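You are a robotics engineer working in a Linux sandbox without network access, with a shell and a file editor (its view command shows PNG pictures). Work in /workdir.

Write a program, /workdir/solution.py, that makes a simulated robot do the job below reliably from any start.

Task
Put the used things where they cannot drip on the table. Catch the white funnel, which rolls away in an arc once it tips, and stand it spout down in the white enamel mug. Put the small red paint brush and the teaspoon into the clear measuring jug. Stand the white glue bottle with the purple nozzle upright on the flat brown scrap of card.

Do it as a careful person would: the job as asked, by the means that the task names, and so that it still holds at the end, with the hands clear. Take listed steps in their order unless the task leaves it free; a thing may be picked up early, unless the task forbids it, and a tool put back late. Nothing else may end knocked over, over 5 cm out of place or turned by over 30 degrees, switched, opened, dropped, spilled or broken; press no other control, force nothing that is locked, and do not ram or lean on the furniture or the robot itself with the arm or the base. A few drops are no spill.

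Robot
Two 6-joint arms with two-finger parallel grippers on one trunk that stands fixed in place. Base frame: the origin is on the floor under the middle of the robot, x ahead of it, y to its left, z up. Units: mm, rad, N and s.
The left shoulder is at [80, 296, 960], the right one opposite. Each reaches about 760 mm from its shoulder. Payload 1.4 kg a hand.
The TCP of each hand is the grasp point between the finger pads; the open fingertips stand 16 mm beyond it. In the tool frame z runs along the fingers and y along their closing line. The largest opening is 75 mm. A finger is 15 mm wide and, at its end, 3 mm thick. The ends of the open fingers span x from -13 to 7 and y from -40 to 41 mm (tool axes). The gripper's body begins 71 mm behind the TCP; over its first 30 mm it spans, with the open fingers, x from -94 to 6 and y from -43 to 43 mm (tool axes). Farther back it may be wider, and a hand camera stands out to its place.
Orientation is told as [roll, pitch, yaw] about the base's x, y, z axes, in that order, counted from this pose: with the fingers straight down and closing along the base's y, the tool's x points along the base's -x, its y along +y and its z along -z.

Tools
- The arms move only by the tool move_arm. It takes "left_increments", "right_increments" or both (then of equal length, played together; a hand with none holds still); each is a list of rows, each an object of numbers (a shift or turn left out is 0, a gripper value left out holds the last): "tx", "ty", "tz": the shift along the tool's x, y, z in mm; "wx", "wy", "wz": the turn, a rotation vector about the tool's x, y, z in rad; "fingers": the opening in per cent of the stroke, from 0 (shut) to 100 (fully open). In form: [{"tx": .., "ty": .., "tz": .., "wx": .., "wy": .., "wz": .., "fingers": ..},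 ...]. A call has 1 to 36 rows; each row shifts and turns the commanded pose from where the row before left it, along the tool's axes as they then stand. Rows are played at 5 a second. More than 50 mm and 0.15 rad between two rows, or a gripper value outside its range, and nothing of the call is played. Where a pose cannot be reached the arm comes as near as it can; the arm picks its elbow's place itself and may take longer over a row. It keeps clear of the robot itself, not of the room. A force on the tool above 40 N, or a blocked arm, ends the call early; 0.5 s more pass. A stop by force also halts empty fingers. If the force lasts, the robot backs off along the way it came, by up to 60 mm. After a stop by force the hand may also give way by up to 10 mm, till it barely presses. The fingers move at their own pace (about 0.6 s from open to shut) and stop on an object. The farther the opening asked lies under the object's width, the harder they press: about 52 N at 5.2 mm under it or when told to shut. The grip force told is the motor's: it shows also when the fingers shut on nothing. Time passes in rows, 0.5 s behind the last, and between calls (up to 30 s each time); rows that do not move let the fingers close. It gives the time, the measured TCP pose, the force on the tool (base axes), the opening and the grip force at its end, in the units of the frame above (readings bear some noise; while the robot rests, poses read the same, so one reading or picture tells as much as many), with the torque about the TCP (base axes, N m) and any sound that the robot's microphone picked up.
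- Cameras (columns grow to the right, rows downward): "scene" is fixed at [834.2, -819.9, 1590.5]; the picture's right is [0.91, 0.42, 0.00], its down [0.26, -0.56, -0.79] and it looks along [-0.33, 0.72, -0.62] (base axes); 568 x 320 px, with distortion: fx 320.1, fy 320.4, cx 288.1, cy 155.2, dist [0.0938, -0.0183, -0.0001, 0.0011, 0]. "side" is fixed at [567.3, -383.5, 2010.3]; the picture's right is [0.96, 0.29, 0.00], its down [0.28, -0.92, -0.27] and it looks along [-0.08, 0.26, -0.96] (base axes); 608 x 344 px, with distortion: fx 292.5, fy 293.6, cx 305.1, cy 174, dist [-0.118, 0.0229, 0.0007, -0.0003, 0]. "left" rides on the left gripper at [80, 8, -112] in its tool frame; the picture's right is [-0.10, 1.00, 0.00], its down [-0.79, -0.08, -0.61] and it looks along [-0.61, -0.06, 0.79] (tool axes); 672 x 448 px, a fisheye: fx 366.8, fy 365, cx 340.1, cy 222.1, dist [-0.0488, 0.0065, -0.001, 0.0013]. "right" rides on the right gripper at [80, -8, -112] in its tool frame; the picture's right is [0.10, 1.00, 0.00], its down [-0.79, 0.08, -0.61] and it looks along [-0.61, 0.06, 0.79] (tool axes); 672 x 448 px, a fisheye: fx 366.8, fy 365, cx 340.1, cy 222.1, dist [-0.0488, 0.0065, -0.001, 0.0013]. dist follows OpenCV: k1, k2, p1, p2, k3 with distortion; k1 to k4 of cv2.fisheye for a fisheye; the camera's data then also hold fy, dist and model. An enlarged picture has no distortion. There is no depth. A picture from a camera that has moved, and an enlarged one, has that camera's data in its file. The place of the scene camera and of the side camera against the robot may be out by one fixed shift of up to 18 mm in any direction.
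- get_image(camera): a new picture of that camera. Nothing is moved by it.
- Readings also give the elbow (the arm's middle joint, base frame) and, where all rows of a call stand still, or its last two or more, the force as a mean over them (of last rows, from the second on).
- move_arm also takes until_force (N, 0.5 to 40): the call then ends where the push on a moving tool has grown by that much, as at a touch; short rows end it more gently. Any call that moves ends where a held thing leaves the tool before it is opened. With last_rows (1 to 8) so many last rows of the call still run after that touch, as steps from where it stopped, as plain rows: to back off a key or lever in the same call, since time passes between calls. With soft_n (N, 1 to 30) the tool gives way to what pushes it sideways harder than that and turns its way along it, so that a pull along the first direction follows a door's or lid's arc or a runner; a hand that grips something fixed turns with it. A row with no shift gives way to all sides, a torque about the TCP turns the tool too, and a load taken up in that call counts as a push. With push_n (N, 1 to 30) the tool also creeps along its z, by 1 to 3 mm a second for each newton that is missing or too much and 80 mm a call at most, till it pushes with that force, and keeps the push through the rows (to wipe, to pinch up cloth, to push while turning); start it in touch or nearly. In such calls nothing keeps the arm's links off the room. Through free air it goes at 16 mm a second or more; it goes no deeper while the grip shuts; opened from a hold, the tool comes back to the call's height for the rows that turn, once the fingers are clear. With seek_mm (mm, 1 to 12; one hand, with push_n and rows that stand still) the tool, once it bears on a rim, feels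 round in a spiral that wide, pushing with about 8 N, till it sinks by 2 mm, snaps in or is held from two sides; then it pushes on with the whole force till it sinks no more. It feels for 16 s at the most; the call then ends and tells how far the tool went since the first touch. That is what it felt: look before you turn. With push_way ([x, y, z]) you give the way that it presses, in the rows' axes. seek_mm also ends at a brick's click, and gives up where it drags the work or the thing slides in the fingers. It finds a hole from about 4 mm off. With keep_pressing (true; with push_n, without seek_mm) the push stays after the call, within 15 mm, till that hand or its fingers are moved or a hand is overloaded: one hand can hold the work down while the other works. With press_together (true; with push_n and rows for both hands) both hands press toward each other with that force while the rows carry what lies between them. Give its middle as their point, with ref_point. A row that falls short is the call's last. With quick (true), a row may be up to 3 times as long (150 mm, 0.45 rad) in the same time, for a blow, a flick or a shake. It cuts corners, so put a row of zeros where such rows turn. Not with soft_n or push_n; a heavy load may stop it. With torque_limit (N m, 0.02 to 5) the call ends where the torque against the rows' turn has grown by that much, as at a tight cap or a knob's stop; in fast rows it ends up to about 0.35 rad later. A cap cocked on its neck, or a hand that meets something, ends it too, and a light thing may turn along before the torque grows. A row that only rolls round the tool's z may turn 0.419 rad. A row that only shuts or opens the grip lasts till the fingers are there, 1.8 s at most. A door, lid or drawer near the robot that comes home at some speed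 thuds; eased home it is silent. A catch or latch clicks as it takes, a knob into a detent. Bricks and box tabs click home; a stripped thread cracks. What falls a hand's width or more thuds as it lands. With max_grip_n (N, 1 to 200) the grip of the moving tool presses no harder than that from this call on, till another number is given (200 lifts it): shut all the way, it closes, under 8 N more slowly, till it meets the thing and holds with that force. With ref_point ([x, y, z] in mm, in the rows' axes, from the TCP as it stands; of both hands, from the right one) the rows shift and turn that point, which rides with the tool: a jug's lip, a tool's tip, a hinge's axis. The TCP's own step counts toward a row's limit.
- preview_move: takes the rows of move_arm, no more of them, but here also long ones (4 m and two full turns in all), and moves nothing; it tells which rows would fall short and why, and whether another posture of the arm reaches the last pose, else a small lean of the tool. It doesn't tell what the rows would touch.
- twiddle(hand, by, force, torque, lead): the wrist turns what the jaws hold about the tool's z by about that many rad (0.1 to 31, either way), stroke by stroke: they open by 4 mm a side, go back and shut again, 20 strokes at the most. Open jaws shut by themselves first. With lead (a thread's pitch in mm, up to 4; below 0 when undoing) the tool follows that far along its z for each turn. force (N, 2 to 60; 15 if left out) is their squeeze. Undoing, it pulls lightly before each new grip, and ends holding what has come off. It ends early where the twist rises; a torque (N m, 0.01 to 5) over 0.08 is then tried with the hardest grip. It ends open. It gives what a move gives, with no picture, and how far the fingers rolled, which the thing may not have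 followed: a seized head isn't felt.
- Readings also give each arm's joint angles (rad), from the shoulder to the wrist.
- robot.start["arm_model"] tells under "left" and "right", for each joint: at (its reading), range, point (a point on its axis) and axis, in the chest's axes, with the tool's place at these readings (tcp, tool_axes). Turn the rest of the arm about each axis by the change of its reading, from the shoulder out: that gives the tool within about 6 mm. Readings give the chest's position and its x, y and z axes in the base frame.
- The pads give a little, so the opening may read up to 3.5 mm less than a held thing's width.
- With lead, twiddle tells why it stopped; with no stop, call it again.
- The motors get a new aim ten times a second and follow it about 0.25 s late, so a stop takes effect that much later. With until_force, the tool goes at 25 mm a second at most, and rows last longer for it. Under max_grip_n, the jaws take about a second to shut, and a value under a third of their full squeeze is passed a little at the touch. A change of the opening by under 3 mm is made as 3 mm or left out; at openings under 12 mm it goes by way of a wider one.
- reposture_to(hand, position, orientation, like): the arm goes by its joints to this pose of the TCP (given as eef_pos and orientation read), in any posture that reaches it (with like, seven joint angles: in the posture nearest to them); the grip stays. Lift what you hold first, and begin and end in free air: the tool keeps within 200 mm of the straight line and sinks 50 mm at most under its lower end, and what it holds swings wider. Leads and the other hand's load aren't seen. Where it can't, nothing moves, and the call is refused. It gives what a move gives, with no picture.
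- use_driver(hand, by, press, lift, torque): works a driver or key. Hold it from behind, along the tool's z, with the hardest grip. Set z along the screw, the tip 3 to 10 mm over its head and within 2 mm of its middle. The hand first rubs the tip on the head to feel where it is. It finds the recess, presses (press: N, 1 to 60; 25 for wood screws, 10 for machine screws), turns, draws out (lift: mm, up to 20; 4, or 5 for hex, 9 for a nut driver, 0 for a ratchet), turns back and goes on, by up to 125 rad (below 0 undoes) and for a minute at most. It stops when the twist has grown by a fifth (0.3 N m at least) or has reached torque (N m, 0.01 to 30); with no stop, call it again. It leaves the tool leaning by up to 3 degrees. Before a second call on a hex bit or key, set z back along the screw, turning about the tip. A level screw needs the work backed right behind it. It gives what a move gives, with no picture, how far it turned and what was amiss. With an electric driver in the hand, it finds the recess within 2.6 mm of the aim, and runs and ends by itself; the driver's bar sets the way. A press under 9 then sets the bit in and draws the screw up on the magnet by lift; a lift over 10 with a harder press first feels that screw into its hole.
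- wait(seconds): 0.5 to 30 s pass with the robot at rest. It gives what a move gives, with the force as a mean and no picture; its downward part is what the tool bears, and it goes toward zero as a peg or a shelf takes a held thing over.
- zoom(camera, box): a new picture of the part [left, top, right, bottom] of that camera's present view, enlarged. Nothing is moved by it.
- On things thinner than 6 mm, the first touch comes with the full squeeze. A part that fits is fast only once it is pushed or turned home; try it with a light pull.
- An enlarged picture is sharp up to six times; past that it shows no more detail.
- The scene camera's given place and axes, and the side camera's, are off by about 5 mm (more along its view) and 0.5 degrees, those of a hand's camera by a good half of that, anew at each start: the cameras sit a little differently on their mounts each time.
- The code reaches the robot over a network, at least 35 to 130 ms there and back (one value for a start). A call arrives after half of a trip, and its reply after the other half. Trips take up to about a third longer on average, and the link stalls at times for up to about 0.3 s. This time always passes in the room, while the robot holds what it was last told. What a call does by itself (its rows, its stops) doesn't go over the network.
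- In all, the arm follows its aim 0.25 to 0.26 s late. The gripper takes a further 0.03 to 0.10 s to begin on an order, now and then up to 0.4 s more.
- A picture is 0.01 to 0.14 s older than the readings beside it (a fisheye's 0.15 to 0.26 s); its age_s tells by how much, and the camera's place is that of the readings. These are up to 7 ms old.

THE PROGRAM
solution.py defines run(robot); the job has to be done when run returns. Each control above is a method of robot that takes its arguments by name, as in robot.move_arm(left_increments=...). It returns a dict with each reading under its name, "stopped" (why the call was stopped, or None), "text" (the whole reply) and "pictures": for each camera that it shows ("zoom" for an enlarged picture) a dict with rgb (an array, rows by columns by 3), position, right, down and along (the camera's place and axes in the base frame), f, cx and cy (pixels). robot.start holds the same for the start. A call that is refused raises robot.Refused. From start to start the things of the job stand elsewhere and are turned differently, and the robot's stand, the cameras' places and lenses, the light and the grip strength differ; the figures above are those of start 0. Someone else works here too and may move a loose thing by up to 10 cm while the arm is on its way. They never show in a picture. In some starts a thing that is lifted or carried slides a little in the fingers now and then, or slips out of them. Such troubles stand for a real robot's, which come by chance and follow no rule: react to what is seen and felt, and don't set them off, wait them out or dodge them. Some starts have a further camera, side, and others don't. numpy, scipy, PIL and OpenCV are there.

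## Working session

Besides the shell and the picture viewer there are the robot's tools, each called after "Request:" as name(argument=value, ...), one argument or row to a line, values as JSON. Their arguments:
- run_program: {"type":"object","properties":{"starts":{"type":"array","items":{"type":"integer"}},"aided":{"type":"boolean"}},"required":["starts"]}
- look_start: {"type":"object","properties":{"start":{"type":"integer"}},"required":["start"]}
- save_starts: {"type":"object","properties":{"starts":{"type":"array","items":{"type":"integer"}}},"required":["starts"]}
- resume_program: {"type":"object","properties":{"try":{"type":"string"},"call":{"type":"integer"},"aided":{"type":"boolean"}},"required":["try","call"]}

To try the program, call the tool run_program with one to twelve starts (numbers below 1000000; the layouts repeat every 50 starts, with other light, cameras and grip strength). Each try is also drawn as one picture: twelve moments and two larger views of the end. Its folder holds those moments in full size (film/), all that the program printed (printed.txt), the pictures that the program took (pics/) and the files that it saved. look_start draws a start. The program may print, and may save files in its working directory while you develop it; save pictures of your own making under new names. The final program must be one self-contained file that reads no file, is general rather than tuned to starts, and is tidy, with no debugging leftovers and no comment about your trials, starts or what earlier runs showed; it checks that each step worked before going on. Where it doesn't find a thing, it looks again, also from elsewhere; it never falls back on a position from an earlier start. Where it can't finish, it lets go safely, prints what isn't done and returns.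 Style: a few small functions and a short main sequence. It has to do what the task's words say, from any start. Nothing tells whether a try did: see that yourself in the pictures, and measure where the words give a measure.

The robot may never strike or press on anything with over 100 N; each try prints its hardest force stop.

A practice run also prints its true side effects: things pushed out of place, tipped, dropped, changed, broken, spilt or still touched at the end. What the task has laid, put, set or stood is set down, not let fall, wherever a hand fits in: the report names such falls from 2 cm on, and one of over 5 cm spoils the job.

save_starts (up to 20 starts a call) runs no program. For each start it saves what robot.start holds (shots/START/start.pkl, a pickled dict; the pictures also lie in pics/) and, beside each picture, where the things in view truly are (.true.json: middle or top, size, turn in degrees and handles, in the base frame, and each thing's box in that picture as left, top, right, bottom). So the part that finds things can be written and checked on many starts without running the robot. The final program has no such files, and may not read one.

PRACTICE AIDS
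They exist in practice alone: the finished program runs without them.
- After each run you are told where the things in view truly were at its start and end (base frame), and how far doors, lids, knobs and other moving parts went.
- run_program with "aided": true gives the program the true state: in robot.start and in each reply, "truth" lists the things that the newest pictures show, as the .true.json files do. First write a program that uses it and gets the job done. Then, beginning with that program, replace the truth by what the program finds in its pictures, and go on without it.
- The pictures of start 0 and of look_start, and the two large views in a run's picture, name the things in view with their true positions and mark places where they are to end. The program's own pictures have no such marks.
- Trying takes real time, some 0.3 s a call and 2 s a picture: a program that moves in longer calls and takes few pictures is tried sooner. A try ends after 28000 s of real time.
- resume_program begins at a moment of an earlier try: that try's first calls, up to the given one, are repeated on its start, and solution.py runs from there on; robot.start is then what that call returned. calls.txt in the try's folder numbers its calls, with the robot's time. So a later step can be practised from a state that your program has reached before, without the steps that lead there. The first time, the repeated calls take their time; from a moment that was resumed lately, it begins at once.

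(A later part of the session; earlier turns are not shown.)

Request:
run_program(
  starts=[6114,6115,6116,6117,6118,6119],
)

```text
start 6114: the program ran to its end; ended at 477 s after 406 calls; force stops 0; side effects: none; picture: runs/034_start6114/film.png
truly, at the start (base frame, mm): funnel middle [593.0, -55.0, 942.0], turned -4.0 degrees; enamel mug middle [638.0, 316.0, 920.0], turned 71.0 degrees; paint brush middle [439.0, -358.0, 887.0], turned -99.0 degrees; measuring jug middle [671.0, -320.0, 952.0], turned 143.0 degrees; teaspoon middle [431.0, -66.0, 887.0], turned -171.0 degrees; glue bottle middle [502.0, 238.0, 967.0], turned -177.0 degrees; scrap card middle [729.0, 40.0, 881.0], turned -90.0 degrees; sanding block middle [480.0, -700.0, 895.0], turned -90.0 degrees
truly, at the end (base frame, mm): funnel middle [628.0, 294.0, 946.0], turned -119.0 degrees; enamel mug middle [638.0, 316.0, 920.0], turned 71.0 degrees; paint brush middle [718.0, -331.0, 970.0], turned -179.0 degrees; measuring jug middle [671.0, -320.0, 952.0], turned 142.0 degrees; teaspoon middle [684.0, -340.0, 933.0], turned 153.0 degrees; glue bottle middle [728.0, 39.0, 970.0], turned 150.0 degrees; scrap card middle [729.0, 40.0, 881.0], turned -90.0 degrees
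truly, parts that move: cooler latch turns from 0 (shut) to 90 (open) degrees: -0 at the start, -0 to -0 on the way, -0 at the end; tool case clasp turns from 0 (shut) to 75 (open) degrees: 0 at the start, 0 to 0 on the way, 0 at the end; tool case lid turns from 0 (shut) to 105 (open) degrees: -0 at the start, -0 to -0 on the way, -0 at the end; plain end carrying handle turns from 0 (shut) to 168 (open) degrees: -0 at the start, -0 to -0 on the way, -0 at the end; cooler lid turns from 0 (shut) to 100 (open) degrees: -0 at the start, -0 to -0 on the way, -0 at the end; drain end carrying handle turns from 0 (shut) to 168 (open) degrees: -0 at the start, -0 to -0 on the way, -0 at the end
deliver spoon - the spoon has moved

start 6115: the program ran to its end; ended at 436 s after 413 calls; force stops 0; side effects: none; picture: runs/034_start6115/film.png
truly, at the start (base frame, mm): funnel middle [501.0, 87.0, 942.0], turned 13.0 degrees; enamel mug middle [583.0, 327.0, 920.0], turned 162.0 degrees; paint brush middle [400.0, -402.0, 887.0], turned -86.0 degrees; measuring jug middle [650.0, -258.0, 952.0], turned -134.0 degrees; teaspoon middle [460.0, -110.0, 887.0], turned -33.0 degrees; glue bottle middle [369.0, 270.0, 967.0], turned 97.0 degrees; scrap card middle [679.0, 90.0, 881.0], turned -90.0 degrees; sanding block middle [430.0, -650.0, 895.0], turned -90.0 degrees
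truly, at the end (base frame, mm): funnel middle [590.0, 328.0, 946.0], turned 134.0 degrees; enamel mug middle [583.0, 327.0, 920.0], turned 162.0 degrees; paint brush middle [697.0, -242.0, 970.0], turned -178.0 degrees; measuring jug middle [650.0, -258.0, 952.0], turned -134.0 degrees; teaspoon middle [674.0, -242.0, 950.0], turned -178.0 degrees; glue bottle middle [682.0, 80.0, 970.0], turned 34.0 degrees; scrap card middle [679.0, 90.0, 881.0], turned -90.0 degrees; sanding block middle [430.0, -650.0, 895.0], turned -90.0 degrees
truly, parts that move: cooler latch turns from 0 (shut) to 90 (open) degrees: -0 at the start, -0 to -0 on the way, -0 at the end; tool case clasp turns from 0 (shut) to 75 (open) degrees: 0 at the start, 0 to 0 on the way, 0 at the end; tool case lid turns from 0 (shut) to 105 (open) degrees: -0 at the start, -0 to -0 on the way, -0 at the end; plain end carrying handle turns from 0 (shut) to 168 (open) degrees: -0 at the start, -0 to -0 on the way, -0 at the end; cooler lid turns from 0 (shut) to 100 (open) degrees: -0 at the start, -0 to -0 on the way, -0 at the end; drain end carrying handle turns from 0 (shut) to 168 (open) degrees: -0 at the start, -0 to -0 on the way, -0 at the end

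start 6116: the program ran to its end; ended at 906 s after 827 calls; force stops 0; side effects: none; picture: runs/034_start6116/film.png
truly, at the start (base frame, mm): funnel middle [510.0, 236.0, 942.0], turned 107.0 degrees; enamel mug middle [650.0, 387.0, 920.0], turned 0.0 degrees; paint brush middle [497.0, -240.0, 887.0], turned 95.0 degrees; measuring jug middle [689.0, -108.0, 952.0], turned -150.0 degrees; teaspoon middle [444.0, -56.0, 887.0], turned -20.0 degrees; glue bottle middle [497.0, 384.0, 967.0], turned 129.0 degrees; scrap card middle [729.0, 240.0, 881.0], turned -90.0 degrees; sanding block middle [480.0, -500.0, 895.0], turned -90.0 degrees
truly, at the end (base frame, mm): funnel middle [642.0, 397.0, 946.0], turned 60.0 degrees; enamel mug middle [650.0, 387.0, 920.0], turned 0.0 degrees; paint brush middle [739.0, -100.0, 970.0], turned -180.0 degrees; measuring jug middle [689.0, -108.0, 952.0], turned -150.0 degrees; teaspoon middle [717.0, -91.0, 941.0], turned -146.0 degrees; glue bottle middle [731.0, 244.0, 970.0], turned 177.0 degrees; scrap card middle [729.0, 240.0, 881.0], turned -90.0 degrees; sanding block middle [480.0, -500.0, 895.0], turned -90.0 degrees
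truly, parts that move: cooler latch turns from 0 (shut) to 90 (open) degrees: -0 at the start, -0 to -0 on the way, -0 at the end; cooler lid turns from 0 (shut) to 100 (open) degrees: -0 at the start, -0 to -0 on the way, -0 at the end; drain end carrying handle turns from 0 (shut) to 168 (open) degrees: -0 at the start, -0 to -0 on the way, -0 at the end
deliver brush - the right arm stopped: stopped in row 4 (right hand): the held thing left the tool; the commanded pose is now the measured one
deliver spoon - the spoon is not to be seen
deliver spoon - the spoon is not to be seen
deliver spoon - the spoon is not to be seen
deliver spoon - the spoon is not to be seen
deliver spoon - the spoon is not to be seen
deliver spoon - the spoon is not to be seen
deliver spoon - the spoon is not to be seen
deliver spoon - the spoon is not to be seen
deliver spoon - the spoon is not to be seen
deliver spoon - the spoon is not to be seen
deliver spoon - the spoon is not to be seen
deliver spoon - the spoon is not to be seen
deliver spoon - the spoon is not to be seen
Not done: the spoon is not in its place.

start 6117: the program ran to its end; ended at 883 s after 840 calls; force stops 8, the hardest at 40 N; side effects: none; picture: runs/034_start6117/film.png
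truly, at the start (base frame, mm): funnel middle [555.0, -49.0, 942.0], turned 91.0 degrees; enamel mug middle [600.0, 209.0, 920.0], turned 1.0 degrees; paint brush middle [445.0, -242.0, 887.0], turned 147.0 degrees; measuring jug middle [709.0, -276.0, 952.0], turned -93.0 degrees; teaspoon middle [414.0, -58.0, 887.0], turned 76.0 degrees; glue bottle middle [430.0, 332.0, 967.0], turned -62.0 degrees; scrap card middle [729.0, 90.0, 881.0], turned -90.0 degrees; sanding block middle [480.0, -650.0, 895.0], turned -90.0 degrees
truly, at the end (base frame, mm): funnel middle [578.0, 205.0, 946.0], turned -138.0 degrees; enamel mug middle [600.0, 209.0, 920.0], turned 1.0 degrees; paint brush middle [739.0, -263.0, 968.0], turned 180.0 degrees; measuring jug middle [709.0, -276.0, 952.0], turned -93.0 degrees; teaspoon middle [719.0, -248.0, 943.0], turned -163.0 degrees; glue bottle middle [511.0, 340.0, 967.0], turned 7.0 degrees; scrap card middle [732.0, 89.0, 881.0], turned -90.0 degrees
truly, parts that move: cooler latch turns from 0 (shut) to 90 (open) degrees: -0 at the start, -0 to -0 on the way, -0 at the end; tool case clasp turns from 0 (shut) to 75 (open) degrees: 0 at the start, 0 to 0 on the way, 0 at the end; plain end carrying handle turns from 0 (shut) to 168 (open) degrees: -0 at the start, -0 to -0 on the way, -0 at the end; tool case lid turns from 0 (shut) to 105 (open) degrees: -0 at the start, -0 to -0 on the way, -0 at the end; drain end carrying handle turns from 0 (shut) to 168 (open) degrees: -0 at the start, -0 to -0 on the way, -0 at the end; cooler lid turns from 0 (shut) to 100 (open) degrees: -0 at the start, -0 to -0 on the way, -0 at the end
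the force on the tool passed its limit at 40 N (the readings are from after the stop); the commanded pose is now the measured one
deliver bottle - the left arm stopped: stopped in row 3 (left hand): the arm was blocked; the commanded pose is now the measured one
deliver bottle - the left arm stopped: stopped in row 4 (left hand): the force on the tool passed its limit at 40 N (the readings are from after the stop); the commanded pose is now the measured one
deliver bottle - the left arm stopped: stopped in row 3 (left hand): the arm was blocked; the commanded pose is now the measured one
deliver bottle - the left arm stopped: stopped in row 24 (left hand): the force on the tool passed its limit at 40 N (the readings are from after the stop); the commanded pose is now the measured one
deliver bottle - the left arm stopped: stopped in row 4 (left hand): the force on the tool passed its limit at 40 N (the readings are from after the stop); the commanded pose is now the measured one
deliver bottle - the left arm stopped: stopped in row 26 (left hand): the force on the tool passed its limit at 40 N (the readings are from after the stop); the commanded pose is now the measured one
deliver bottle - the left arm stopped: stopped in row 3 (left hand): the arm was blocked; the commanded pose is now the measured one
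deliver bottle - the left arm stopped: stopped in row 2 (left hand): the force on the tool passed its limit at 40 N (the readings are from after the stop); the commanded pose is now the measured one
deliver bottle - the left arm stopped: stopped in row 3 (left hand): the arm was blocked; the commanded pose is now the measured one
deliver bottle - the left arm stopped: stopped in row 3 (left hand): the arm was blocked; the commanded pose is now the measured one
deliver bottle - the left arm stopped: stopped in row 3 (left hand): the force on the tool passed its limit at 40 N (the readings are from after the stop); the commanded pose is now the measured one
deliver bottle - the left arm stopped: stopped in row 3 (left hand): the arm was blocked; the commanded pose is now the measured one
deliver bottle - the left arm stopped: stopped in row 17 (left hand): the force on the tool passed its limit at 40 N (the readings are from after the stop); the commanded pose is now the measured one
give_up bottle - the left arm stopped: stopped in row 15 (left hand): the arm was blocked; the commanded pose is now the measured one
Not done: the bottle is not in its place.

start 6118: the program ran to its end; ended at 754 s after 644 calls; force stops 0; side effects: none; picture: runs/034_start6118/film.png
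truly, at the start (base frame, mm): funnel middle [564.0, 118.0, 942.0], turned 3.0 degrees; enamel mug middle [642.0, 400.0, 920.0], turned 13.0 degrees; paint brush middle [450.0, -319.0, 887.0], turned 54.0 degrees; measuring jug middle [629.0, -246.0, 952.0], turned 60.0 degrees; teaspoon middle [426.0, -98.0, 887.0], turned 114.0 degrees; glue bottle middle [429.0, 251.0, 967.0], turned 76.0 degrees; scrap card middle [729.0, 140.0, 881.0], turned -90.0 degrees; sanding block middle [480.0, -600.0, 895.0], turned -90.0 degrees
truly, at the end (base frame, mm): funnel middle [619.0, 403.0, 946.0], turned 145.0 degrees; enamel mug middle [642.0, 400.0, 920.0], turned 13.0 degrees; paint brush middle [657.0, -256.0, 970.0], turned -179.0 degrees; measuring jug middle [629.0, -246.0, 952.0], turned 61.0 degrees; teaspoon middle [634.0, -256.0, 949.0], turned -175.0 degrees; glue bottle middle [733.0, 141.0, 970.0], turned 19.0 degrees; scrap card middle [729.0, 140.0, 881.0], turned -90.0 degrees; sanding block middle [480.0, -600.0, 895.0], turned -90.0 degrees
truly, parts that move: cooler latch turns from 0 (shut) to 90 (open) degrees: -0 at the start, -0 to -0 on the way, -0 at the end; tool case clasp turns from 0 (shut) to 75 (open) degrees: 0 at the start, 0 to 0 on the way, 0 at the end; plain end carrying handle turns from 0 (shut) to 168 (open) degrees: -0 at the start, -0 to -0 on the way, -0 at the end; cooler lid turns from 0 (shut) to 100 (open) degrees: -0 at the start, -0 to -0 on the way, -0 at the end; drain end carrying handle turns from 0 (shut) to 168 (open) degrees: -0 at the start, -0 to -0 on the way, -0 at the end
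deliver spoon - the spoon is no longer held
deliver spoon - the right arm stopped: stopped in row 1 (right hand): the held thing left the tool; the commanded pose is now the measured one
deliver bottle - the left arm stopped: stopped in row 7 (left hand): the held thing left the tool; the commanded pose is now the measured one

start 6119: the program ran to its end; ended at 512 s after 468 calls; force stops 0; side effects: none; picture: runs/034_start6119/film.png
truly, at the start (base frame, mm): funnel middle [520.0, 55.0, 942.0], turned 2.0 degrees; enamel mug middle [570.0, 210.0, 920.0], turned -32.0 degrees; paint brush middle [463.0, -411.0, 887.0], turned -89.0 degrees; measuring jug middle [698.0, -246.0, 952.0], turned 93.0 degrees; teaspoon middle [565.0, -150.0, 887.0], turned 68.0 degrees; glue bottle middle [473.0, 380.0, 967.0], turned 98.0 degrees; scrap card middle [729.0, 90.0, 881.0], turned -90.0 degrees; sanding block middle [480.0, -650.0, 895.0], turned -90.0 degrees
truly, at the end (base frame, mm): funnel middle [550.0, 226.0, 946.0], turned 128.0 degrees; enamel mug middle [570.0, 210.0, 920.0], turned -32.0 degrees; paint brush middle [733.0, -262.0, 969.0], turned -178.0 degrees; measuring jug middle [698.0, -246.0, 952.0], turned 93.0 degrees; teaspoon middle [699.0, -247.0, 937.0], turned -166.0 degrees; glue bottle middle [728.0, 88.0, 970.0], turned 67.0 degrees; scrap card middle [729.0, 90.0, 881.0], turned -90.0 degrees
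truly, parts that move: cooler latch turns from 0 (shut) to 90 (open) degrees: -0 at the start, -0 to -0 on the way, -0 at the end; tool case clasp turns from 0 (shut) to 75 (open) degrees: 0 at the start, 0 to 0 on the way, 0 at the end; plain end carrying handle turns from 0 (shut) to 168 (open) degrees: -0 at the start, -0 to -0 on the way, -0 at the end; tool case lid turns from 0 (shut) to 105 (open) degrees: -0 at the start, -0 to -0 on the way, -0 at the end; drain end carrying handle turns from 0 (shut) to 168 (open) degrees: -0 at the start, -0 to -0 on the way, -0 at the end; cooler lid turns from 0 (shut) to 100 (open) degrees: -0 at the start, -0 to -0 on the way, -0 at the end
deliver brush - the brush has moved
```

View /workdir/runs/034_start6117/film.png

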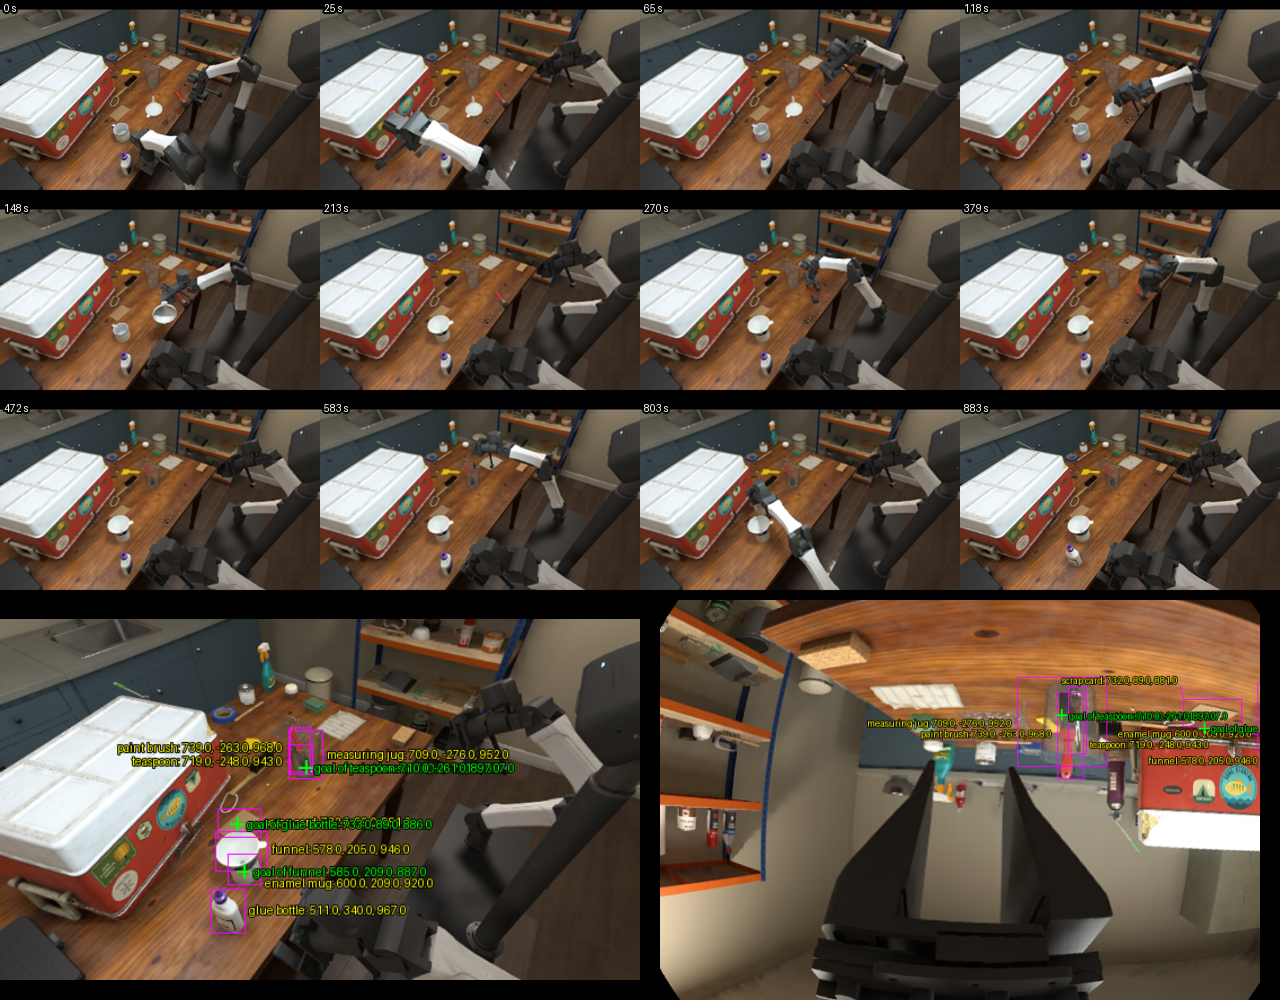

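```bash
cd /workdir; ls runs/034_start6117 runs/034_start6117/film; ls runs/034_start6117/pics | wc -l; ls runs/034_start6117/pics | tail -4; awk '$2>440 && $2<580' runs/034_start6117/calls.txt | awk '{printf "%s:%s:%s ",$1,$2,substr($4,1,1)}'; echo; tail -3 runs/034_start6117/calls.txt
```

```text
runs/034_start6117:
calls.txt
film
film.png
pics
printed.txt
solution.py

runs/034_start6117/film:
00_0s.png
01_25s.png
02_65s.png
03_118s.png
04_148s.png
05_213s.png
06_270s.png
07_379s.png
08_472s.png
09_583s.png
10_803s.png
11_883s.png
818
881_zoom.json
881_zoom.png
882_zoom.json
882_zoom.png
350:446.8:m 351:448.8:m 352:450.0:m 353:451.1:w 354:451.1:g 355:452.3:w 356:452.4:g 357:452.5:z 358:452.6:z 359:452.7:z 360:454.1:m 361:455.2:m 362:457.1:m 363:459.2:m 364:461.0:m 365:462.4:m 366:463.5:m 367:464.5:m 368:465.7:m 369:467.6:m 370:472.3:m 371:473.3:w 372:473.4:g 373:474.6:w 374:474.7:g 375:474.9:z 376:474.9:z 377:476.9:w 378:476.9:g 379:478.2:w 380:478.3:g 381:478.5:z 382:478.6:z 383:478.6:z 384:478.7:z 385:478.8:z 386:478.9:z 387:479.0:z 388:479.0:z 389:479.1:z 390:479.2:z 391:479.2:z 392:479.3:z 393:488.9:m 394:493.6:m 395:494.6:w 396:494.7:g 397:495.9:w 398:496.0:g 399:496.2:z 400:496.3:z 401:497.9:m 402:499.0:w 403:499.1:g 404:500.3:w 405:500.4:g 406:500.6:z 407:500.6:z 408:501.9:m 409:503.0:m 410:504.2:m 411:505.3:m 412:507.3:m 413:508.4:m 414:509.5:w 415:509.6:g 416:510.8:w 417:510.8:g 418:511.0:z 419:511.1:z 420:516.1:m 421:517.3:m 422:518.4:w 423:518.5:g 424:519.7:w 425:519.8:g 426:520.0:z 427:520.0:z 428:521.2:m 429:522.6:m 430:523.9:m 431:524.9:w 432:525.0:g 433:526.2:w 434:526.2:g 435:526.5:z 436:526.5:z 437:527.9:m 438:529.1:m 439:530.2:m 440:531.2:m 441:532.4:m 442:534.3:m 443:539.3:m 444:540.4:w 445:540.5:g 446:541.7:w 447:541.8:g 448:542.0:z 449:542.1:z 450:542.2:z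 451:542.2:z 452:542.3:z 453:542.4:z 454:542.5:z 455:542.5:z 456:542.6:z 457:542.7:z 458:542.7:z 459:542.8:z 460:547.4:m 461:552.0:m 462:553.0:w 463:553.1:g 464:554.3:w 465:554.4:g 466:554.6:z 467:554.6:z 468:556.3:m 469:557.3:w 470:557.4:g 471:558.6:w 472:558.7:g 473:558.9:z 474:559.0:z 475:560.2:m 476:561.4:m 477:562.5:m 478:563.5:m 479:565.5:m 480:566.6:m 481:567.7:w 482:567.7:g 483:568.9:w 484:569.0:g 485:569.2:z 486:569.3:z 487:574.3:m 488:577.9:m 489:579.0:m 
838 878.2 s move_arm
839 880.2 s move_arm
840 882.8 s move_arm
```

```bash
cd /workdir; ls; wc -l src/*.py; ls runs | tail -20; cat src/a_base.py
```

```text
build.sh
dev
pics
runs
shots
solution.py
src
start0
  168 src/a_base.py
  209 src/b_views.py
   97 src/c_shapes.py
  184 src/c_sight.py
  150 src/d_motion.py
  200 src/e_cell.py
  212 src/g_plans.py
  273 src/h_skills.py
 1493 total
030_start229
030_start231
030_start236
030_start241
030_start242
030_start245
031_start242
032_start242
033_start250
033_start251
033_start252
033_start255
033_start256
033_start257
034_start6114
034_start6115
034_start6116
034_start6117
034_start6118
034_start6119
"""Funnel into the mug, brush and teaspoon into the jug, glue bottle onto the card.

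The wood grain of the table serves as a map on which the cameras and the arms'
joint offsets are calibrated. Things are found by matching their shapes in all
views, and every grip, path and release is planned clear of what was seen.
Poses are 4 x 4 matrices in the base frame; lengths are mm, angles rad.
"""
from collections import namedtuple
from itertools import product

import cv2
import numpy as np
from scipy.ndimage import gaussian_filter1d, minimum_filter1d
from scipy.optimize import least_squares
from scipy.spatial import cKDTree
from scipy.spatial.transform import Rotation

TABLE = 880.0
AREA = (280, 900, -720, 640)  # x and y limits of the part of the table that is mapped
SIDE = {"left": 1, "right": -1}
RNG = np.random.default_rng(0)


class Trouble(Exception):
    """A step did not go as planned."""


# ---------------------------------------------------------------- poses

def vec(*parts):
    return np.stack(np.broadcast_arrays(*parts), -1).astype(float)


def norm(v):
    return np.linalg.norm(v, axis=-1)


def shift(x=0.0, y=0.0, z=0.0):
    p = vec(x, y, z)
    pose = np.tile(np.eye(4), p.shape[:-1] + (1, 1))
    pose[..., :3, 3] = p
    return pose


def turn(axis, angle):
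    i, j = {"x": (1, 2), "y": (2, 0), "z": (0, 1)}[axis]
    pose = shift(np.zeros(np.shape(angle)))
    pose[..., i, i] = pose[..., j, j] = np.cos(angle)
    pose[..., j, i], pose[..., i, j] = np.sin(angle), -np.sin(angle)
    return pose


def inv(pose):
    return np.linalg.inv(pose)


def apply(pose, points):
    return points @ np.swapaxes(pose[..., :3, :3], -1, -2) + pose[..., None, :3, 3]


def from_six(six):
    """Pose from a shift and a rotation vector."""
    six = np.asarray(six, float)
    pose = shift(six[..., 0], six[..., 1], six[..., 2])
    pose[..., :3, :3] = Rotation.from_rotvec(six[..., 3:].reshape(-1, 3)).as_matrix().reshape(six.shape[:-1] + (3, 3))
    return pose


def to_six(pose):
    return np.concatenate([pose[..., :3, 3], Rotation.from_matrix(pose[..., :3, :3]).as_rotvec()], -1)


def gap(a, b):
    """How far apart two poses are: mm, with a turn counted at 100 mm from the axis."""
    six = to_six(inv(a) @ b)
    return max(norm(six[:3]), 100 * norm(six[3:]))


def on_table(x, y, yaw=0.0):
    return shift(x, y, TABLE) @ turn("z", yaw)


def lattice(xs, ys, zs, pitch):
    axes = [np.linspace(lo, hi, int((hi - lo) / pitch) + 1) for lo, hi in (xs, ys, zs)]
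    return vec(*np.meshgrid(*axes)).reshape(-1, 3)


def evolve(merit, x, sigma, rounds, brood, keep, shrink):
    """The row of greatest merit, and that merit, found by mutating the best rows of x."""
    score = merit(x)
    for _ in range(rounds):
        kept = np.argsort(-score)[:keep]
        young = x[RNG.choice(kept, brood)] + RNG.normal(size=(brood, x.shape[1])) * sigma
        x, score, sigma = np.vstack([x[kept], young]), np.r_[score[kept], merit(young)], sigma * shrink
    return x[score.argmax()], score.max()


# ---------------------------------------------------------------- kinematics

DOWN = turn("y", np.pi)
UPPER_ARM, FOREARM, CRANK = 264.0, 252.2, 0.2402
JOINT_LOW = np.array([-2.0, -1.53, CRANK + 0.1, -1.53, -1.53, -2.05])
JOINT_HIGH = np.array([2.0, 2.05, 3.05, 1.53, 1.53, 2.05])


def links(hand, q):
    """Frames of shoulder, elbow, forearm end, wrist and tool."""
    q = np.moveaxis(q, -1, 0)
    shoulder = shift(60, 300 * SIDE[hand], 960) @ turn("z", q[0]) @ shift(20) @ turn("y", q[1])
    elbow = shoulder @ shift(z=UPPER_ARM) @ turn("y", q[2] - CRANK)
    forearm = elbow @ shift(z=FOREARM) @ turn("y", q[3] + CRANK)
    wrist = forearm @ shift(z=74) @ turn("x", -q[4])
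    return shoulder, elbow, forearm, wrist, wrist @ turn("z", q[5]) @ shift(44, 0, 166.5)


def forward(hand, q):
    return links(hand, q)[-1]


def inverse(hand, tool):
    """Joint angles for tool poses; out of reach, the elbow comes out overstretched."""
    x, y, z = np.moveaxis((tool @ shift(-44, 0, -166.5))[..., :3, 3] - [60, 300 * SIDE[hand], 960], -1, 0)
    yaw = np.arctan2(y, x)
    local = turn("z", -yaw) @ tool
    pitch = (np.arctan2(local[..., 0, 2], local[..., 2, 2]) + 1.2) % (2 * np.pi) - 1.2
    r, z = np.hypot(x, y) - 20 - 74 * np.sin(pitch), z - 74 * np.cos(pitch)
    stretch = (r * r + z * z - UPPER_ARM ** 2 - FOREARM ** 2) / (2 * UPPER_ARM * FOREARM)
    bend = np.arccos(np.clip(stretch, -1, 1)) - np.maximum(stretch - 1, 0)
    lean = np.arctan2(r, z) - np.arctan2(FOREARM * np.sin(bend), UPPER_ARM + FOREARM * np.cos(bend))
    return vec(yaw, lean, bend + CRANK, pitch - lean - bend - CRANK,
               np.arcsin(np.clip(local[..., 1, 2], -1, 1)), np.arctan2(local[..., 1, 0], local[..., 1, 1]))


def joint_room(q):
    """How far the joints are from their ends. A nearly straight elbow bears and feels badly, so it counts as nearer."""
    return np.minimum((q - JOINT_LOW - [0, 0, 0.1, 0, 0, 0]) * [1, 1, 0.4, 1, 1, 1], JOINT_HIGH - q).min(-1)


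def outreach(q):
    """How far the wrist is in front of the shoulder's upright axis; behind it the arm would have to flip."""
    pitches = np.cumsum(q[..., 1:4] + [0, -CRANK, CRANK], -1)
    return 20 + np.sin(pitches) @ [UPPER_ARM, FOREARM, 74]


def read_pose(reply, hand):
    pose = shift(*reply[hand + "_eef_pos"])
    pose[:3, :3] = Rotation.from_euler("xyz", reply[hand + "_orientation"]).as_matrix()
    return pose @ DOWN


def hand_balls(opening):
    """The gripper and its camera as balls (x, y, z, radius) in the tool frame."""
    rows = [(12, 4, (3, -5)), (1, 5, (2, -8, -18)), (-13, 7, (1, -16, -32)), (-28, 9, (0, -20, -38, -55)),
            (-44, 11, (-2, -24, -44, -64, -84)), (-60, 14, (-3, -30, -57, -84))]
    fingers = [(x, side * (opening / 2 + r - 1.5), z, r) for z, r, xs in rows for x in xs for side in (-1, 1)]
    body = [(x, y, z, 19) for x in (-12, -44, -76) for y in (-26, 0, 26) for z in (-72, -90)]
    camera = [(x, 0, -120, 9) for x in (5, 20, 35, 50, 65)] + [(86, 0, -120, 23)]
    return np.array(fingers + body + camera + [(-44, 0, -115, 35)], float)


def arm_balls(hand, q, opening):
    """Centres and radii of balls that cover an arm, the hand's first."""
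    parts = [[(0, 0, z, 50) for z in (0, 90, 180)],
             [(0, 0, 0, 55)] + [(x, 0, z, 44) for x, z in ((-45, 60), (-32, 125), (-16, 190))],
             [(0, 0, 0, 48), (-15, 0, 40, 42)], [(0, 0, 5, 40), (-62, 0, 0, 40)], hand_balls(opening)]
    parts, frames = [np.array(p, float) for p in parts[::-1]], links(hand, q)[::-1]
    return (np.concatenate([apply(f, p[:, :3]) for f, p in zip(frames, parts)], -2),
            np.concatenate([p[:, 3] for p in parts]))
```

```bash
cd /workdir; cat src/d_motion.py
```

```text
# ---------------------------------------------------------------- moving

ROBOT_BODY = np.vstack([lattice((0, 150), (-220, 220), (900, 900), 20), lattice((-30, 50), (-40, 40), (900, 1700), 25)])


def between(a, b, share):
    """Poses on the straight way from a to b."""
    return a @ from_six(np.multiply.outer(share, to_six(inv(a) @ b)))


class Arm:
    """One arm with its calibration, its commanded pose and what it holds."""

    def __init__(self, robot, hand):
        self.robot, self.hand, self.reply = robot, hand, robot.start
        self.command = read_pose(robot.start, hand)
        self.offset, self.trim = np.zeros(6), shift()
        self.mount = self.given_mount = inv(self.command) @ picture_pose(robot.start["pictures"][hand])
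        self.thing = self.hold = self.grip = None  # the held thing, the tool's pose in its frame, the kind of grip

    def read_joints(self):
        return inverse(self.hand, read_pose(self.reply, self.hand))

    def joints(self):
        return self.read_joints() + self.offset

    def aimed_joints(self):
        return inverse(self.hand, self.command) + self.offset

    def pose(self):
        return self.trim @ forward(self.hand, self.joints())

    def width(self):
        return self.reply[self.hand + "_grip_width"]

    def balls(self, q=None, opening=None):
        return arm_balls(self.hand, self.joints() if q is None else q, self.width() if opening is None else opening)

    def send(self, rows):
        self.reply = self.robot.move_arm(**{self.hand + "_increments": rows})
        stopped = self.reply["stopped"] or next((key for key in self.reply if "out of reach" in key), None)
        if stopped:
            self.command = read_pose(self.reply, self.hand)
            raise Trouble(f"the {self.hand} arm stopped: {stopped}")

    def play(self, way, speed):
        """Follow way(share), which gives joint angles, with a soft start and end."""
        for count in range(3, 400):
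            share = np.linspace(0, 1, count + 1)
            motors = way(share ** 2 * (3 - 2 * share)) - self.offset
            poses = forward(self.hand, np.clip(motors, JOINT_LOW, JOINT_HIGH))
            poses[0] = self.command
            steps = to_six(inv(poses[:-1]) @ poses[1:])
            if norm(steps[1:, :3]).max() < speed / 5 and norm(steps[1:, 3:]).max() < min(0.13, speed / 1400):
                break
        rows = [dict(zip(("tx", "ty", "tz", "wx", "wy", "wz"), step.tolist())) for step in steps]
        for first in range(0, count, 36):
            self.send(rows[first:first + 36])
            self.command = poses[min(first + 36, count)]

    def swing(self, goal, speed=200):
        """Move by the joints, keeping up what the command leads by to bear a load."""
        start, self.trim = self.aimed_joints(), shift()
        goal = goal + (start - self.joints()) * (self.thing == "bottle")
        self.play(lambda share: start + np.outer(share, goal - start), speed)

    def slide(self, aim, speed=60):
        """Move the commanded pose on a straight line, to that of these joint angles."""
        start, goal = forward(self.hand, np.array([self.aimed_joints(), aim]))
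        self.play(lambda share: inverse(self.hand, between(start, goal, share)), speed)

    def solve(self, pose):
        return inverse(self.hand, inv(self.trim) @ pose)

    def nudge(self, goal, speed):
        """Slide by what is missing to a pose, so that the command keeps its lead against friction and load."""
        self.slide(self.aimed_joints() + self.solve(goal) - self.joints(), speed)

    def reach(self, goal, speed=60, within=6, nudges=1):
        """Go to a pose in short stages and take out the error that is left. If something blocks the way, go back."""
        start, stages = self.aimed_joints(), int(gap(self.pose(), goal) / 55) + 1
        for pose in between(self.pose(), goal, np.minimum(np.arange(1, stages + nudges + 1) / stages, 1)):
            self.nudge(pose, speed)
            if gap(self.pose(), goal) < within:
                return
            if norm((self.command - read_pose(self.reply, self.hand))[:3, 3]) > 32 + 45 * (self.thing == "bottle"):
                self.slide(start)
                raise Trouble(f"something is in the way of the {self.hand} arm")

    def fingers(self, opening):
        self.send([{"fingers": float(np.clip(opening / 0.75, 0, 100))}])

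    def holding(self):
        """Whether the fingers still have their thing; the bottle's nozzle alone gives no hold."""
        return self.thing is not None and self.width() > (20 if self.thing == "bottle" else 0.7)


class Space:
    """Free space for one arm among a cloud of obstacle points."""

    def __init__(self, arm, cloud):
        self.arm, self.tree = arm, cKDTree(np.vstack([cloud, ROBOT_BODY]), 32)
        self.load = apply(inv(arm.hold), SPARSE[arm.thing]) if arm.thing else np.zeros((0, 3))

    def gaps(self, centres, radii, limit=45):
        return np.minimum(self.tree.query(centres, distance_upper_bound=limit + np.max(radii))[0] - radii, limit)

    def hand_room(self, q, opening=None, touching=0, limit=45):
        """Least gap of the arm from obstacles and table; so many of its first balls may just touch the table."""
        centres, radii = self.arm.balls(q, opening)
        centres, radii = centres[..., :-2, :], radii[:-2]
        gaps = [self.gaps(centres[..., part, :], radii[part], limit).min(-1) for part in (radii < 12, radii >= 12)]
        heights = centres[..., 2] - TABLE - radii
        heights[..., :touching] = 4 * (heights[..., :touching] + 6)
        return np.min(gaps + [heights.min(-1)], 0)

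    def room(self, q):
        """Least gap of the arm and of what it holds. A load that is high up or beyond the table's edge counts as tight."""
        x, _, z = np.moveaxis(load := apply(forward(self.arm.hand, q), self.load), -1, 0)
        gaps = np.min([self.gaps(load, 2), z - TABLE, np.maximum(np.minimum(x - 330, 1290 - z), 18)], 0)
        return np.min([self.hand_room(q), gaps.min(-1, initial=99), outreach(q) - 45], 0)

    def route(self, goal):
        """Joint waypoints from where the arm is to goal; only near these two may the way be tight."""
        start = self.arm.joints()
        ends = np.array([start, goal])
        tight = self.room(ends) - 4

        def clear(a, b):
            q = np.linspace(a, b, int(abs(b - a).max() / 0.035) + 3)
            least = np.minimum(need, (tight + need * norm(q[:, None] - ends)).min(1))
            return (self.room(q[2::4]) >= least[2::4]).all() and (self.room(q) >= least).all()

        for need, spread in ((35, 0.25), (25, 0.45), (12, 0.6)):
            if clear(start, goal):
                return [goal]
            vias = start + RNG.uniform(-0.1, 1.1, (300, 1)) * (goal - start) + RNG.normal(size=(300, 6)) * spread
            vias = vias[(joint_room(vias - self.arm.offset) > 0.05) & (self.room(vias) > need + 5)]
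            firsts, lasts = [], []
            for via in vias[np.argsort(norm(vias - start) + norm(vias - goal))[:60]]:
                out, home = clear(start, via), clear(goal, via)
                if out and home:
                    return [via, goal]
                firsts, lasts = firsts + [via] * int(out), lasts + [via] * int(home)
            for a, b in product(firsts[:8], lasts[:8]):
                if clear(a, b):
                    return [a, b, goal]
        raise Trouble(f"no clear way for the {self.arm.hand} arm")
```

```bash
cd /workdir; cat src/g_plans.py
```

```text
# ---------------------------------------------------------------- grips, goals and plans

BACK = shift(z=-55)  # from a grip to where the approach begins and the retreat ends
LIFT = shift(-12, 0, 50)
FINGER_BALLS = 24
ANY = (-np.pi, np.pi)

# hold: the tool's pose in the thing's frame; down and above: the thing's poses in the goal's frame
Plan = namedtuple("Plan", "merit arm name grip goal hold down above")


class Family:
    """Poses with their costs, made from parameters that lie between limits."""

    def __init__(self, make, *limits, **facts):
        self.make, (self.low, self.high) = make, np.reshape(limits, (-1, 2)).T
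        self.__dict__.update(facts)

    def __call__(self, shares):
        return self.make(*(self.low + np.clip(shares, 0, 1) * (self.high - self.low)).T)


def across(height, azimuth, lean, flip):
    """A pinch across the thing's axis; at lean 0 the fingers point down that axis."""
    return shift(z=height) @ turn("z", azimuth) @ turn("y", lean) @ DOWN @ turn("z", np.pi * (flip > 0))


def by_handle(height, side, lean, flip):
    """A flat handle rolls over unless both fingertips are level."""
    askew = np.interp(abs(np.sin(side)), (0, 0.06, 0.2, 0.6), (0, 2, 35, 50))
    return across(height, side, lean, flip), askew + 3 * abs(lean - 1.5)


def by_spout(height, azimuth, lean, flip):
    return across(height, azimuth, lean, flip), 3 * abs(lean - 2.1)


def by_rim(azimuth, swing, flip):
    wall = turn("z", azimuth) @ shift(52.5, 0, 113) @ turn("y", 0.45) @ turn("x", swing)
    return wall @ DOWN @ turn("z", np.pi / 2 * np.sign(flip)), 8 * abs(swing)


def by_body(height, lean, flip):
    return across(height, 0, lean, flip), 0.1 * height - 8


def by_cap(azimuth, lean, flip):
    return across(141, azimuth, lean, flip), 15


SHUT = Family(None, opening=0, width=0)
SPOUT = Family(by_spout, (24, 30), ANY, (1.6, 2.7), (-1, 1), opening=60, width=(7, 21))
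RIM = Family(by_rim, (0.7, 5.6), (-0.6, 0.6), (-1, 1), opening=42, width=(1.5, 14))
GRIPS = {
    "funnel": [RIM, SPOUT],
    "brush": [Family(by_handle, (146, 152), (-0.4, 0.4), (0.85, 2.3), (-1, 1), opening=50, width=(15, 29))],
    "spoon": [Family(by_handle, (100, 122), (face - 0.4, face + 0.4), (0.85, 2.3), (-1, 1), opening=32, width=(1, 12))
              for face in (0, np.pi)],
    "bottle": [Family(by_body, (75, 94), (-1.6, 1.6), (-1, 1), opening=75, width=(32, 48)),
               Family(by_cap, ANY, (0.5, 1.6), (-1, 1), opening=70, width=(22, 34))],
}


def stood(x, y, z, azimuth, lean, spin):
    return shift(x, y, z) @ turn("z", azimuth) @ turn("y", lean) @ turn("z", spin)


def in_mug(azimuth, lean, spin):
    return stood(0, 0, 7, azimuth, lean, spin), 0


def in_jug(x, y, z, azimuth, lean, spin):
    return stood(x, y, z, azimuth, lean, spin), 0.4 * (z - 8) + np.maximum(z - 20, 0)


def against_far_wall(offset, z, azimuth, lean, spin):
    pose, cost = in_jug(offset * np.cos(azimuth), offset * np.sin(azimuth), z, azimuth, lean, spin)
    return pose, cost + 3 * abs(azimuth) + 0.15 * (25 - offset) + 4 * abs(np.sin(spin))


def on_card(x, y, spin):
    return inv(RESTS["card"][0][0]) @ stood(x, y, 3, 0, 0, spin), 0.3 * abs(x) + 0.6 * abs(y)


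GOALS = {
    "funnel": Family(in_mug, ANY, (0, 0.06), ANY, base="mug", rise=92, sway=0.7),
    "brush": Family(against_far_wall, (-25, 25), (8, 30), (-2, 2), (0.12, 0.45), ANY, base="jug", rise=158, sway=0.6),
    "spoon": Family(in_jug, (-36, 36), (-36, 36), (8, 36), ANY, (0, 0.6), ANY, base="jug", rise=158, sway=0.6),
    "bottle": Family(on_card, (-18, 18), (-12, 12), ANY, base="card", rise=60, sway=0.1),
}


def offered(taker):
    """The funnel in the air between the arms, its mouth toward the taker."""
    def make(x, y, z, azimuth, lean, spin):
        side = SIDE[taker.hand]
        return stood(x, side * y, z, side * azimuth, lean, spin), 8 * abs(azimuth - 2.3) + 8 * abs(lean - 1.4)
    return Family(make, (440, 520), (-70, 10), (1080, 1180), (1.9, 2.6), (1.0, 1.8), ANY, base=None, rise=0, sway=0)


def handy(name, giver, taker, tried):
    """On the table before the taker, in line with its reach and away from the places already tried."""
    def make(x, y, z, yaw, way, spin):
        dx, dy, way = x - 60, y - 300 * SIDE[taker.hand], (way > 0) * (len(RESTS[name]) - 1)
        askew = abs(np.cos(yaw - np.arctan2(dy, dx) + np.pi / 2 * (name == "bottle"))) * (name != "funnel")
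        rests = np.array([rest for rest, _ in RESTS[name]])
        cost = 30 * askew + 0.15 * abs(np.hypot(dx, dy) - 430) + 25 * way * (name != "spoon") + 1.5 * (z - 1)
        cost += 8 * (giver is not taker) + sum(30 * np.exp(-(np.hypot(x - a, y - b) / 80) ** 2) for a, b, _ in tried)
        return on_table(x, y, yaw) @ shift(z=z) @ rests[way] @ turn("z", spin * (name == "funnel")), cost
    return Family(make, (430, 560), (-360, 360), (1, 22), ANY, (-1, 1), ANY, base=None, rise=50, sway=0)


def frame(cell, goal):
    """The frame in which a goal is given; how a round vessel is turned doesn't count."""
    pose = cell.things[goal.base] if goal.base else shift()
    return shift(*pose[:3, 3]) if upright(pose) else pose


def above_table(tool):
    """Draw tool poses back till the fingertips are no lower than the table."""
    tips = apply(tool, vec([7, 7, -8, -8], [6, -6, 6, -6], 16))[..., 2].min(-1)
    return tool @ shift(z=-np.minimum(np.maximum(TABLE - tips, 0) / np.maximum(-tool[..., 2, 2], 0.3), 16))


def raised(arm, thing, rise, sway):
    """A thing's poses lifted, and leant about its origin toward the arm."""
    x, y, z = thing[:, :3, 3].T
    pivot = shift(x, y, z) @ turn("z", np.arctan2(y - 300 * SIDE[arm.hand], x - 60))
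    return shift(z=rise) @ pivot @ turn("y", -sway) @ inv(pivot) @ thing


def within_wall(down, above):
    """Whether a long thing stays inside the jug's wall all the way down."""
    axis = apply(between(down, above, np.linspace(0, 0.8, 5)), vec(0, 0, np.arange(0, 150, 14)))
    return ((axis[..., 2] > 150) | (norm(axis[..., :2]) < 54)).all((0, 2))


def safety(grip, empty, laden, tool, hover, load=None):
    """How much room, in mm, an arm has: laden between these tool poses and hover, empty on the way straight back."""
    way = between(tool, hover, np.linspace(0, 1, 4))
    q = inverse(laden.arm.hand, np.concatenate([way, [tool, tool @ BACK]]))
    room = np.minimum(100 * joint_room(q - laden.arm.offset).min(0), 16)
    for space, part, opening in ((empty, q[4:], grip.opening), (laden, q[:4], np.mean(grip.width))):
        good = room > 2
        room[good] = np.minimum(room[good], space.hand_room(part[:, good], opening, FINGER_BALLS, 14).min(0) + 2)
    if load is not None:
        good = room > 2
        room[good] = np.minimum(room[good], 1.5 * laden.gaps(apply(way[:, good], load[good]), 1, 11).min((0, 2)))
    return room - 30 * (~good)


def plan(cell, arm, name, grip, goal):
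    """The best way to take a thing, unless it is held already, and to bring it to a goal. No way has merit -inf."""
    pose, base, count = cell.where(name), frame(cell, goal), len(grip.low)
    here, there = Space(arm, cell.cloud(arm)), Space(arm, cell.cloud(arm, name))

    def weigh(x):
        (hold, cost), (down, extra) = grip(x[:, :count]), goal(x[:, count:-1])
        room, sway = np.full((2, len(x)), 16.0), np.clip(x[:, -1], 0, 1) * goal.sway
        if arm.thing:
            hold, cost = np.array([arm.hold] * len(x)), 0
        else:
            tool = above_table(pose @ hold)
            hold, room[0] = inv(pose) @ tool, safety(grip, here, there, tool, LIFT @ tool)
        above, good = raised(arm, base @ down, goal.rise, sway), room[0] > 2
        if goal.base == "jug":
            good &= within_wall(down, inv(base) @ above)
        room[1] = -200
        room[1, good] = safety(grip, there, there, (base @ down @ hold)[good], (above @ hold)[good],
                               apply(inv(hold[good]), SPARSE[name]))
        merit = (room + 2 * np.minimum(room - 9, 0) + 3 * np.minimum(room - 5, 0)).sum(0) - cost - extra - 5 * sway
        return merit, room.min(0), hold, down, inv(base) @ above

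    x = evolve(lambda x: weigh(x)[0], RNG.uniform(size=(2500, count + len(goal.low) + 1)), 0.18, 20, 160, 16, 0.83)[0]
    merit, room, *poses = (column[0] for column in weigh(x[None]))
    return Plan(merit if room > 3 else -np.inf, arm, name, grip, goal, *poses)


def choose(cell, name, to_table=False):
    """A plan that brings a thing to its place; else one that hands it over, or lays it where it is easier to take."""
    near, holder = cell.arms["left" if cell.things[HOME[name]][1, 3] > 0 else "right"], cell.holder(name)
    taker, tried = cell.other(near) if name == "funnel" else near, cell.laid[name]
    ways = [(holder, holder.grip)] if holder else list(product(cell.arms.values(), GRIPS[name]))
    stages = [[(arm, grip, GOALS[name]) for arm, grip in ways],
              [(arm, grip, offered(near)) for arm, grip in ways if grip is SPOUT and arm is not near],
              [(arm, grip, handy(name, arm, taker, tried)) for arm, grip in ways]]
    job = Plan(-np.inf, *[None] * 7)
    for options in stages[2 * to_table:]:
        job = best([job] + [plan(cell, arm, name, grip, goal) for arm, grip, goal in options])
        if job.merit > 8 - 12 * len(tried) - 8 * bool(holder):
            break
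    if job.merit == -np.inf:
        raise Trouble(f"no way to move the {name}")
    return job


def plan_rake(cell, arm, name):
    """Tool poses between which shut fingertips, pressed on a flat thing, draw it toward the arm."""
    def make(station, swerve, tilt, roll):
        x, y, _ = apply(cell.things[name], vec(0, 0, station)).T
        spot = on_table(x, y, np.arctan2(y - 300 * SIDE[arm.hand], x - 60) + swerve)
        tool = spot @ shift(20, 0, 2) @ turn("y", -tilt) @ DOWN @ turn("z", roll) @ shift(z=-16)
        room = safety(SHUT, space, space, tool, end := spot @ shift(-100) @ inv(spot) @ tool)
        return np.where(room > 3, 100, 0) + room - 0.15 * abs(station - 70) - 8 * (tilt + abs(swerve)), tool, end

    space, strokes = Space(arm, cell.cloud(arm, name)), Family(make, (20, 135), (-0.9, 0.9), (0.2, 1.15), (-2, 2))
    x, merit = evolve(lambda x: strokes(x)[0], RNG.uniform(size=(1500, 4)), 0.18, 15, 120, 12, 0.8)
    if merit < 50:
        raise Trouble(f"the {name} lies out of reach")
    return [poses[0] for poses in strokes(x[None])[1:]]
```

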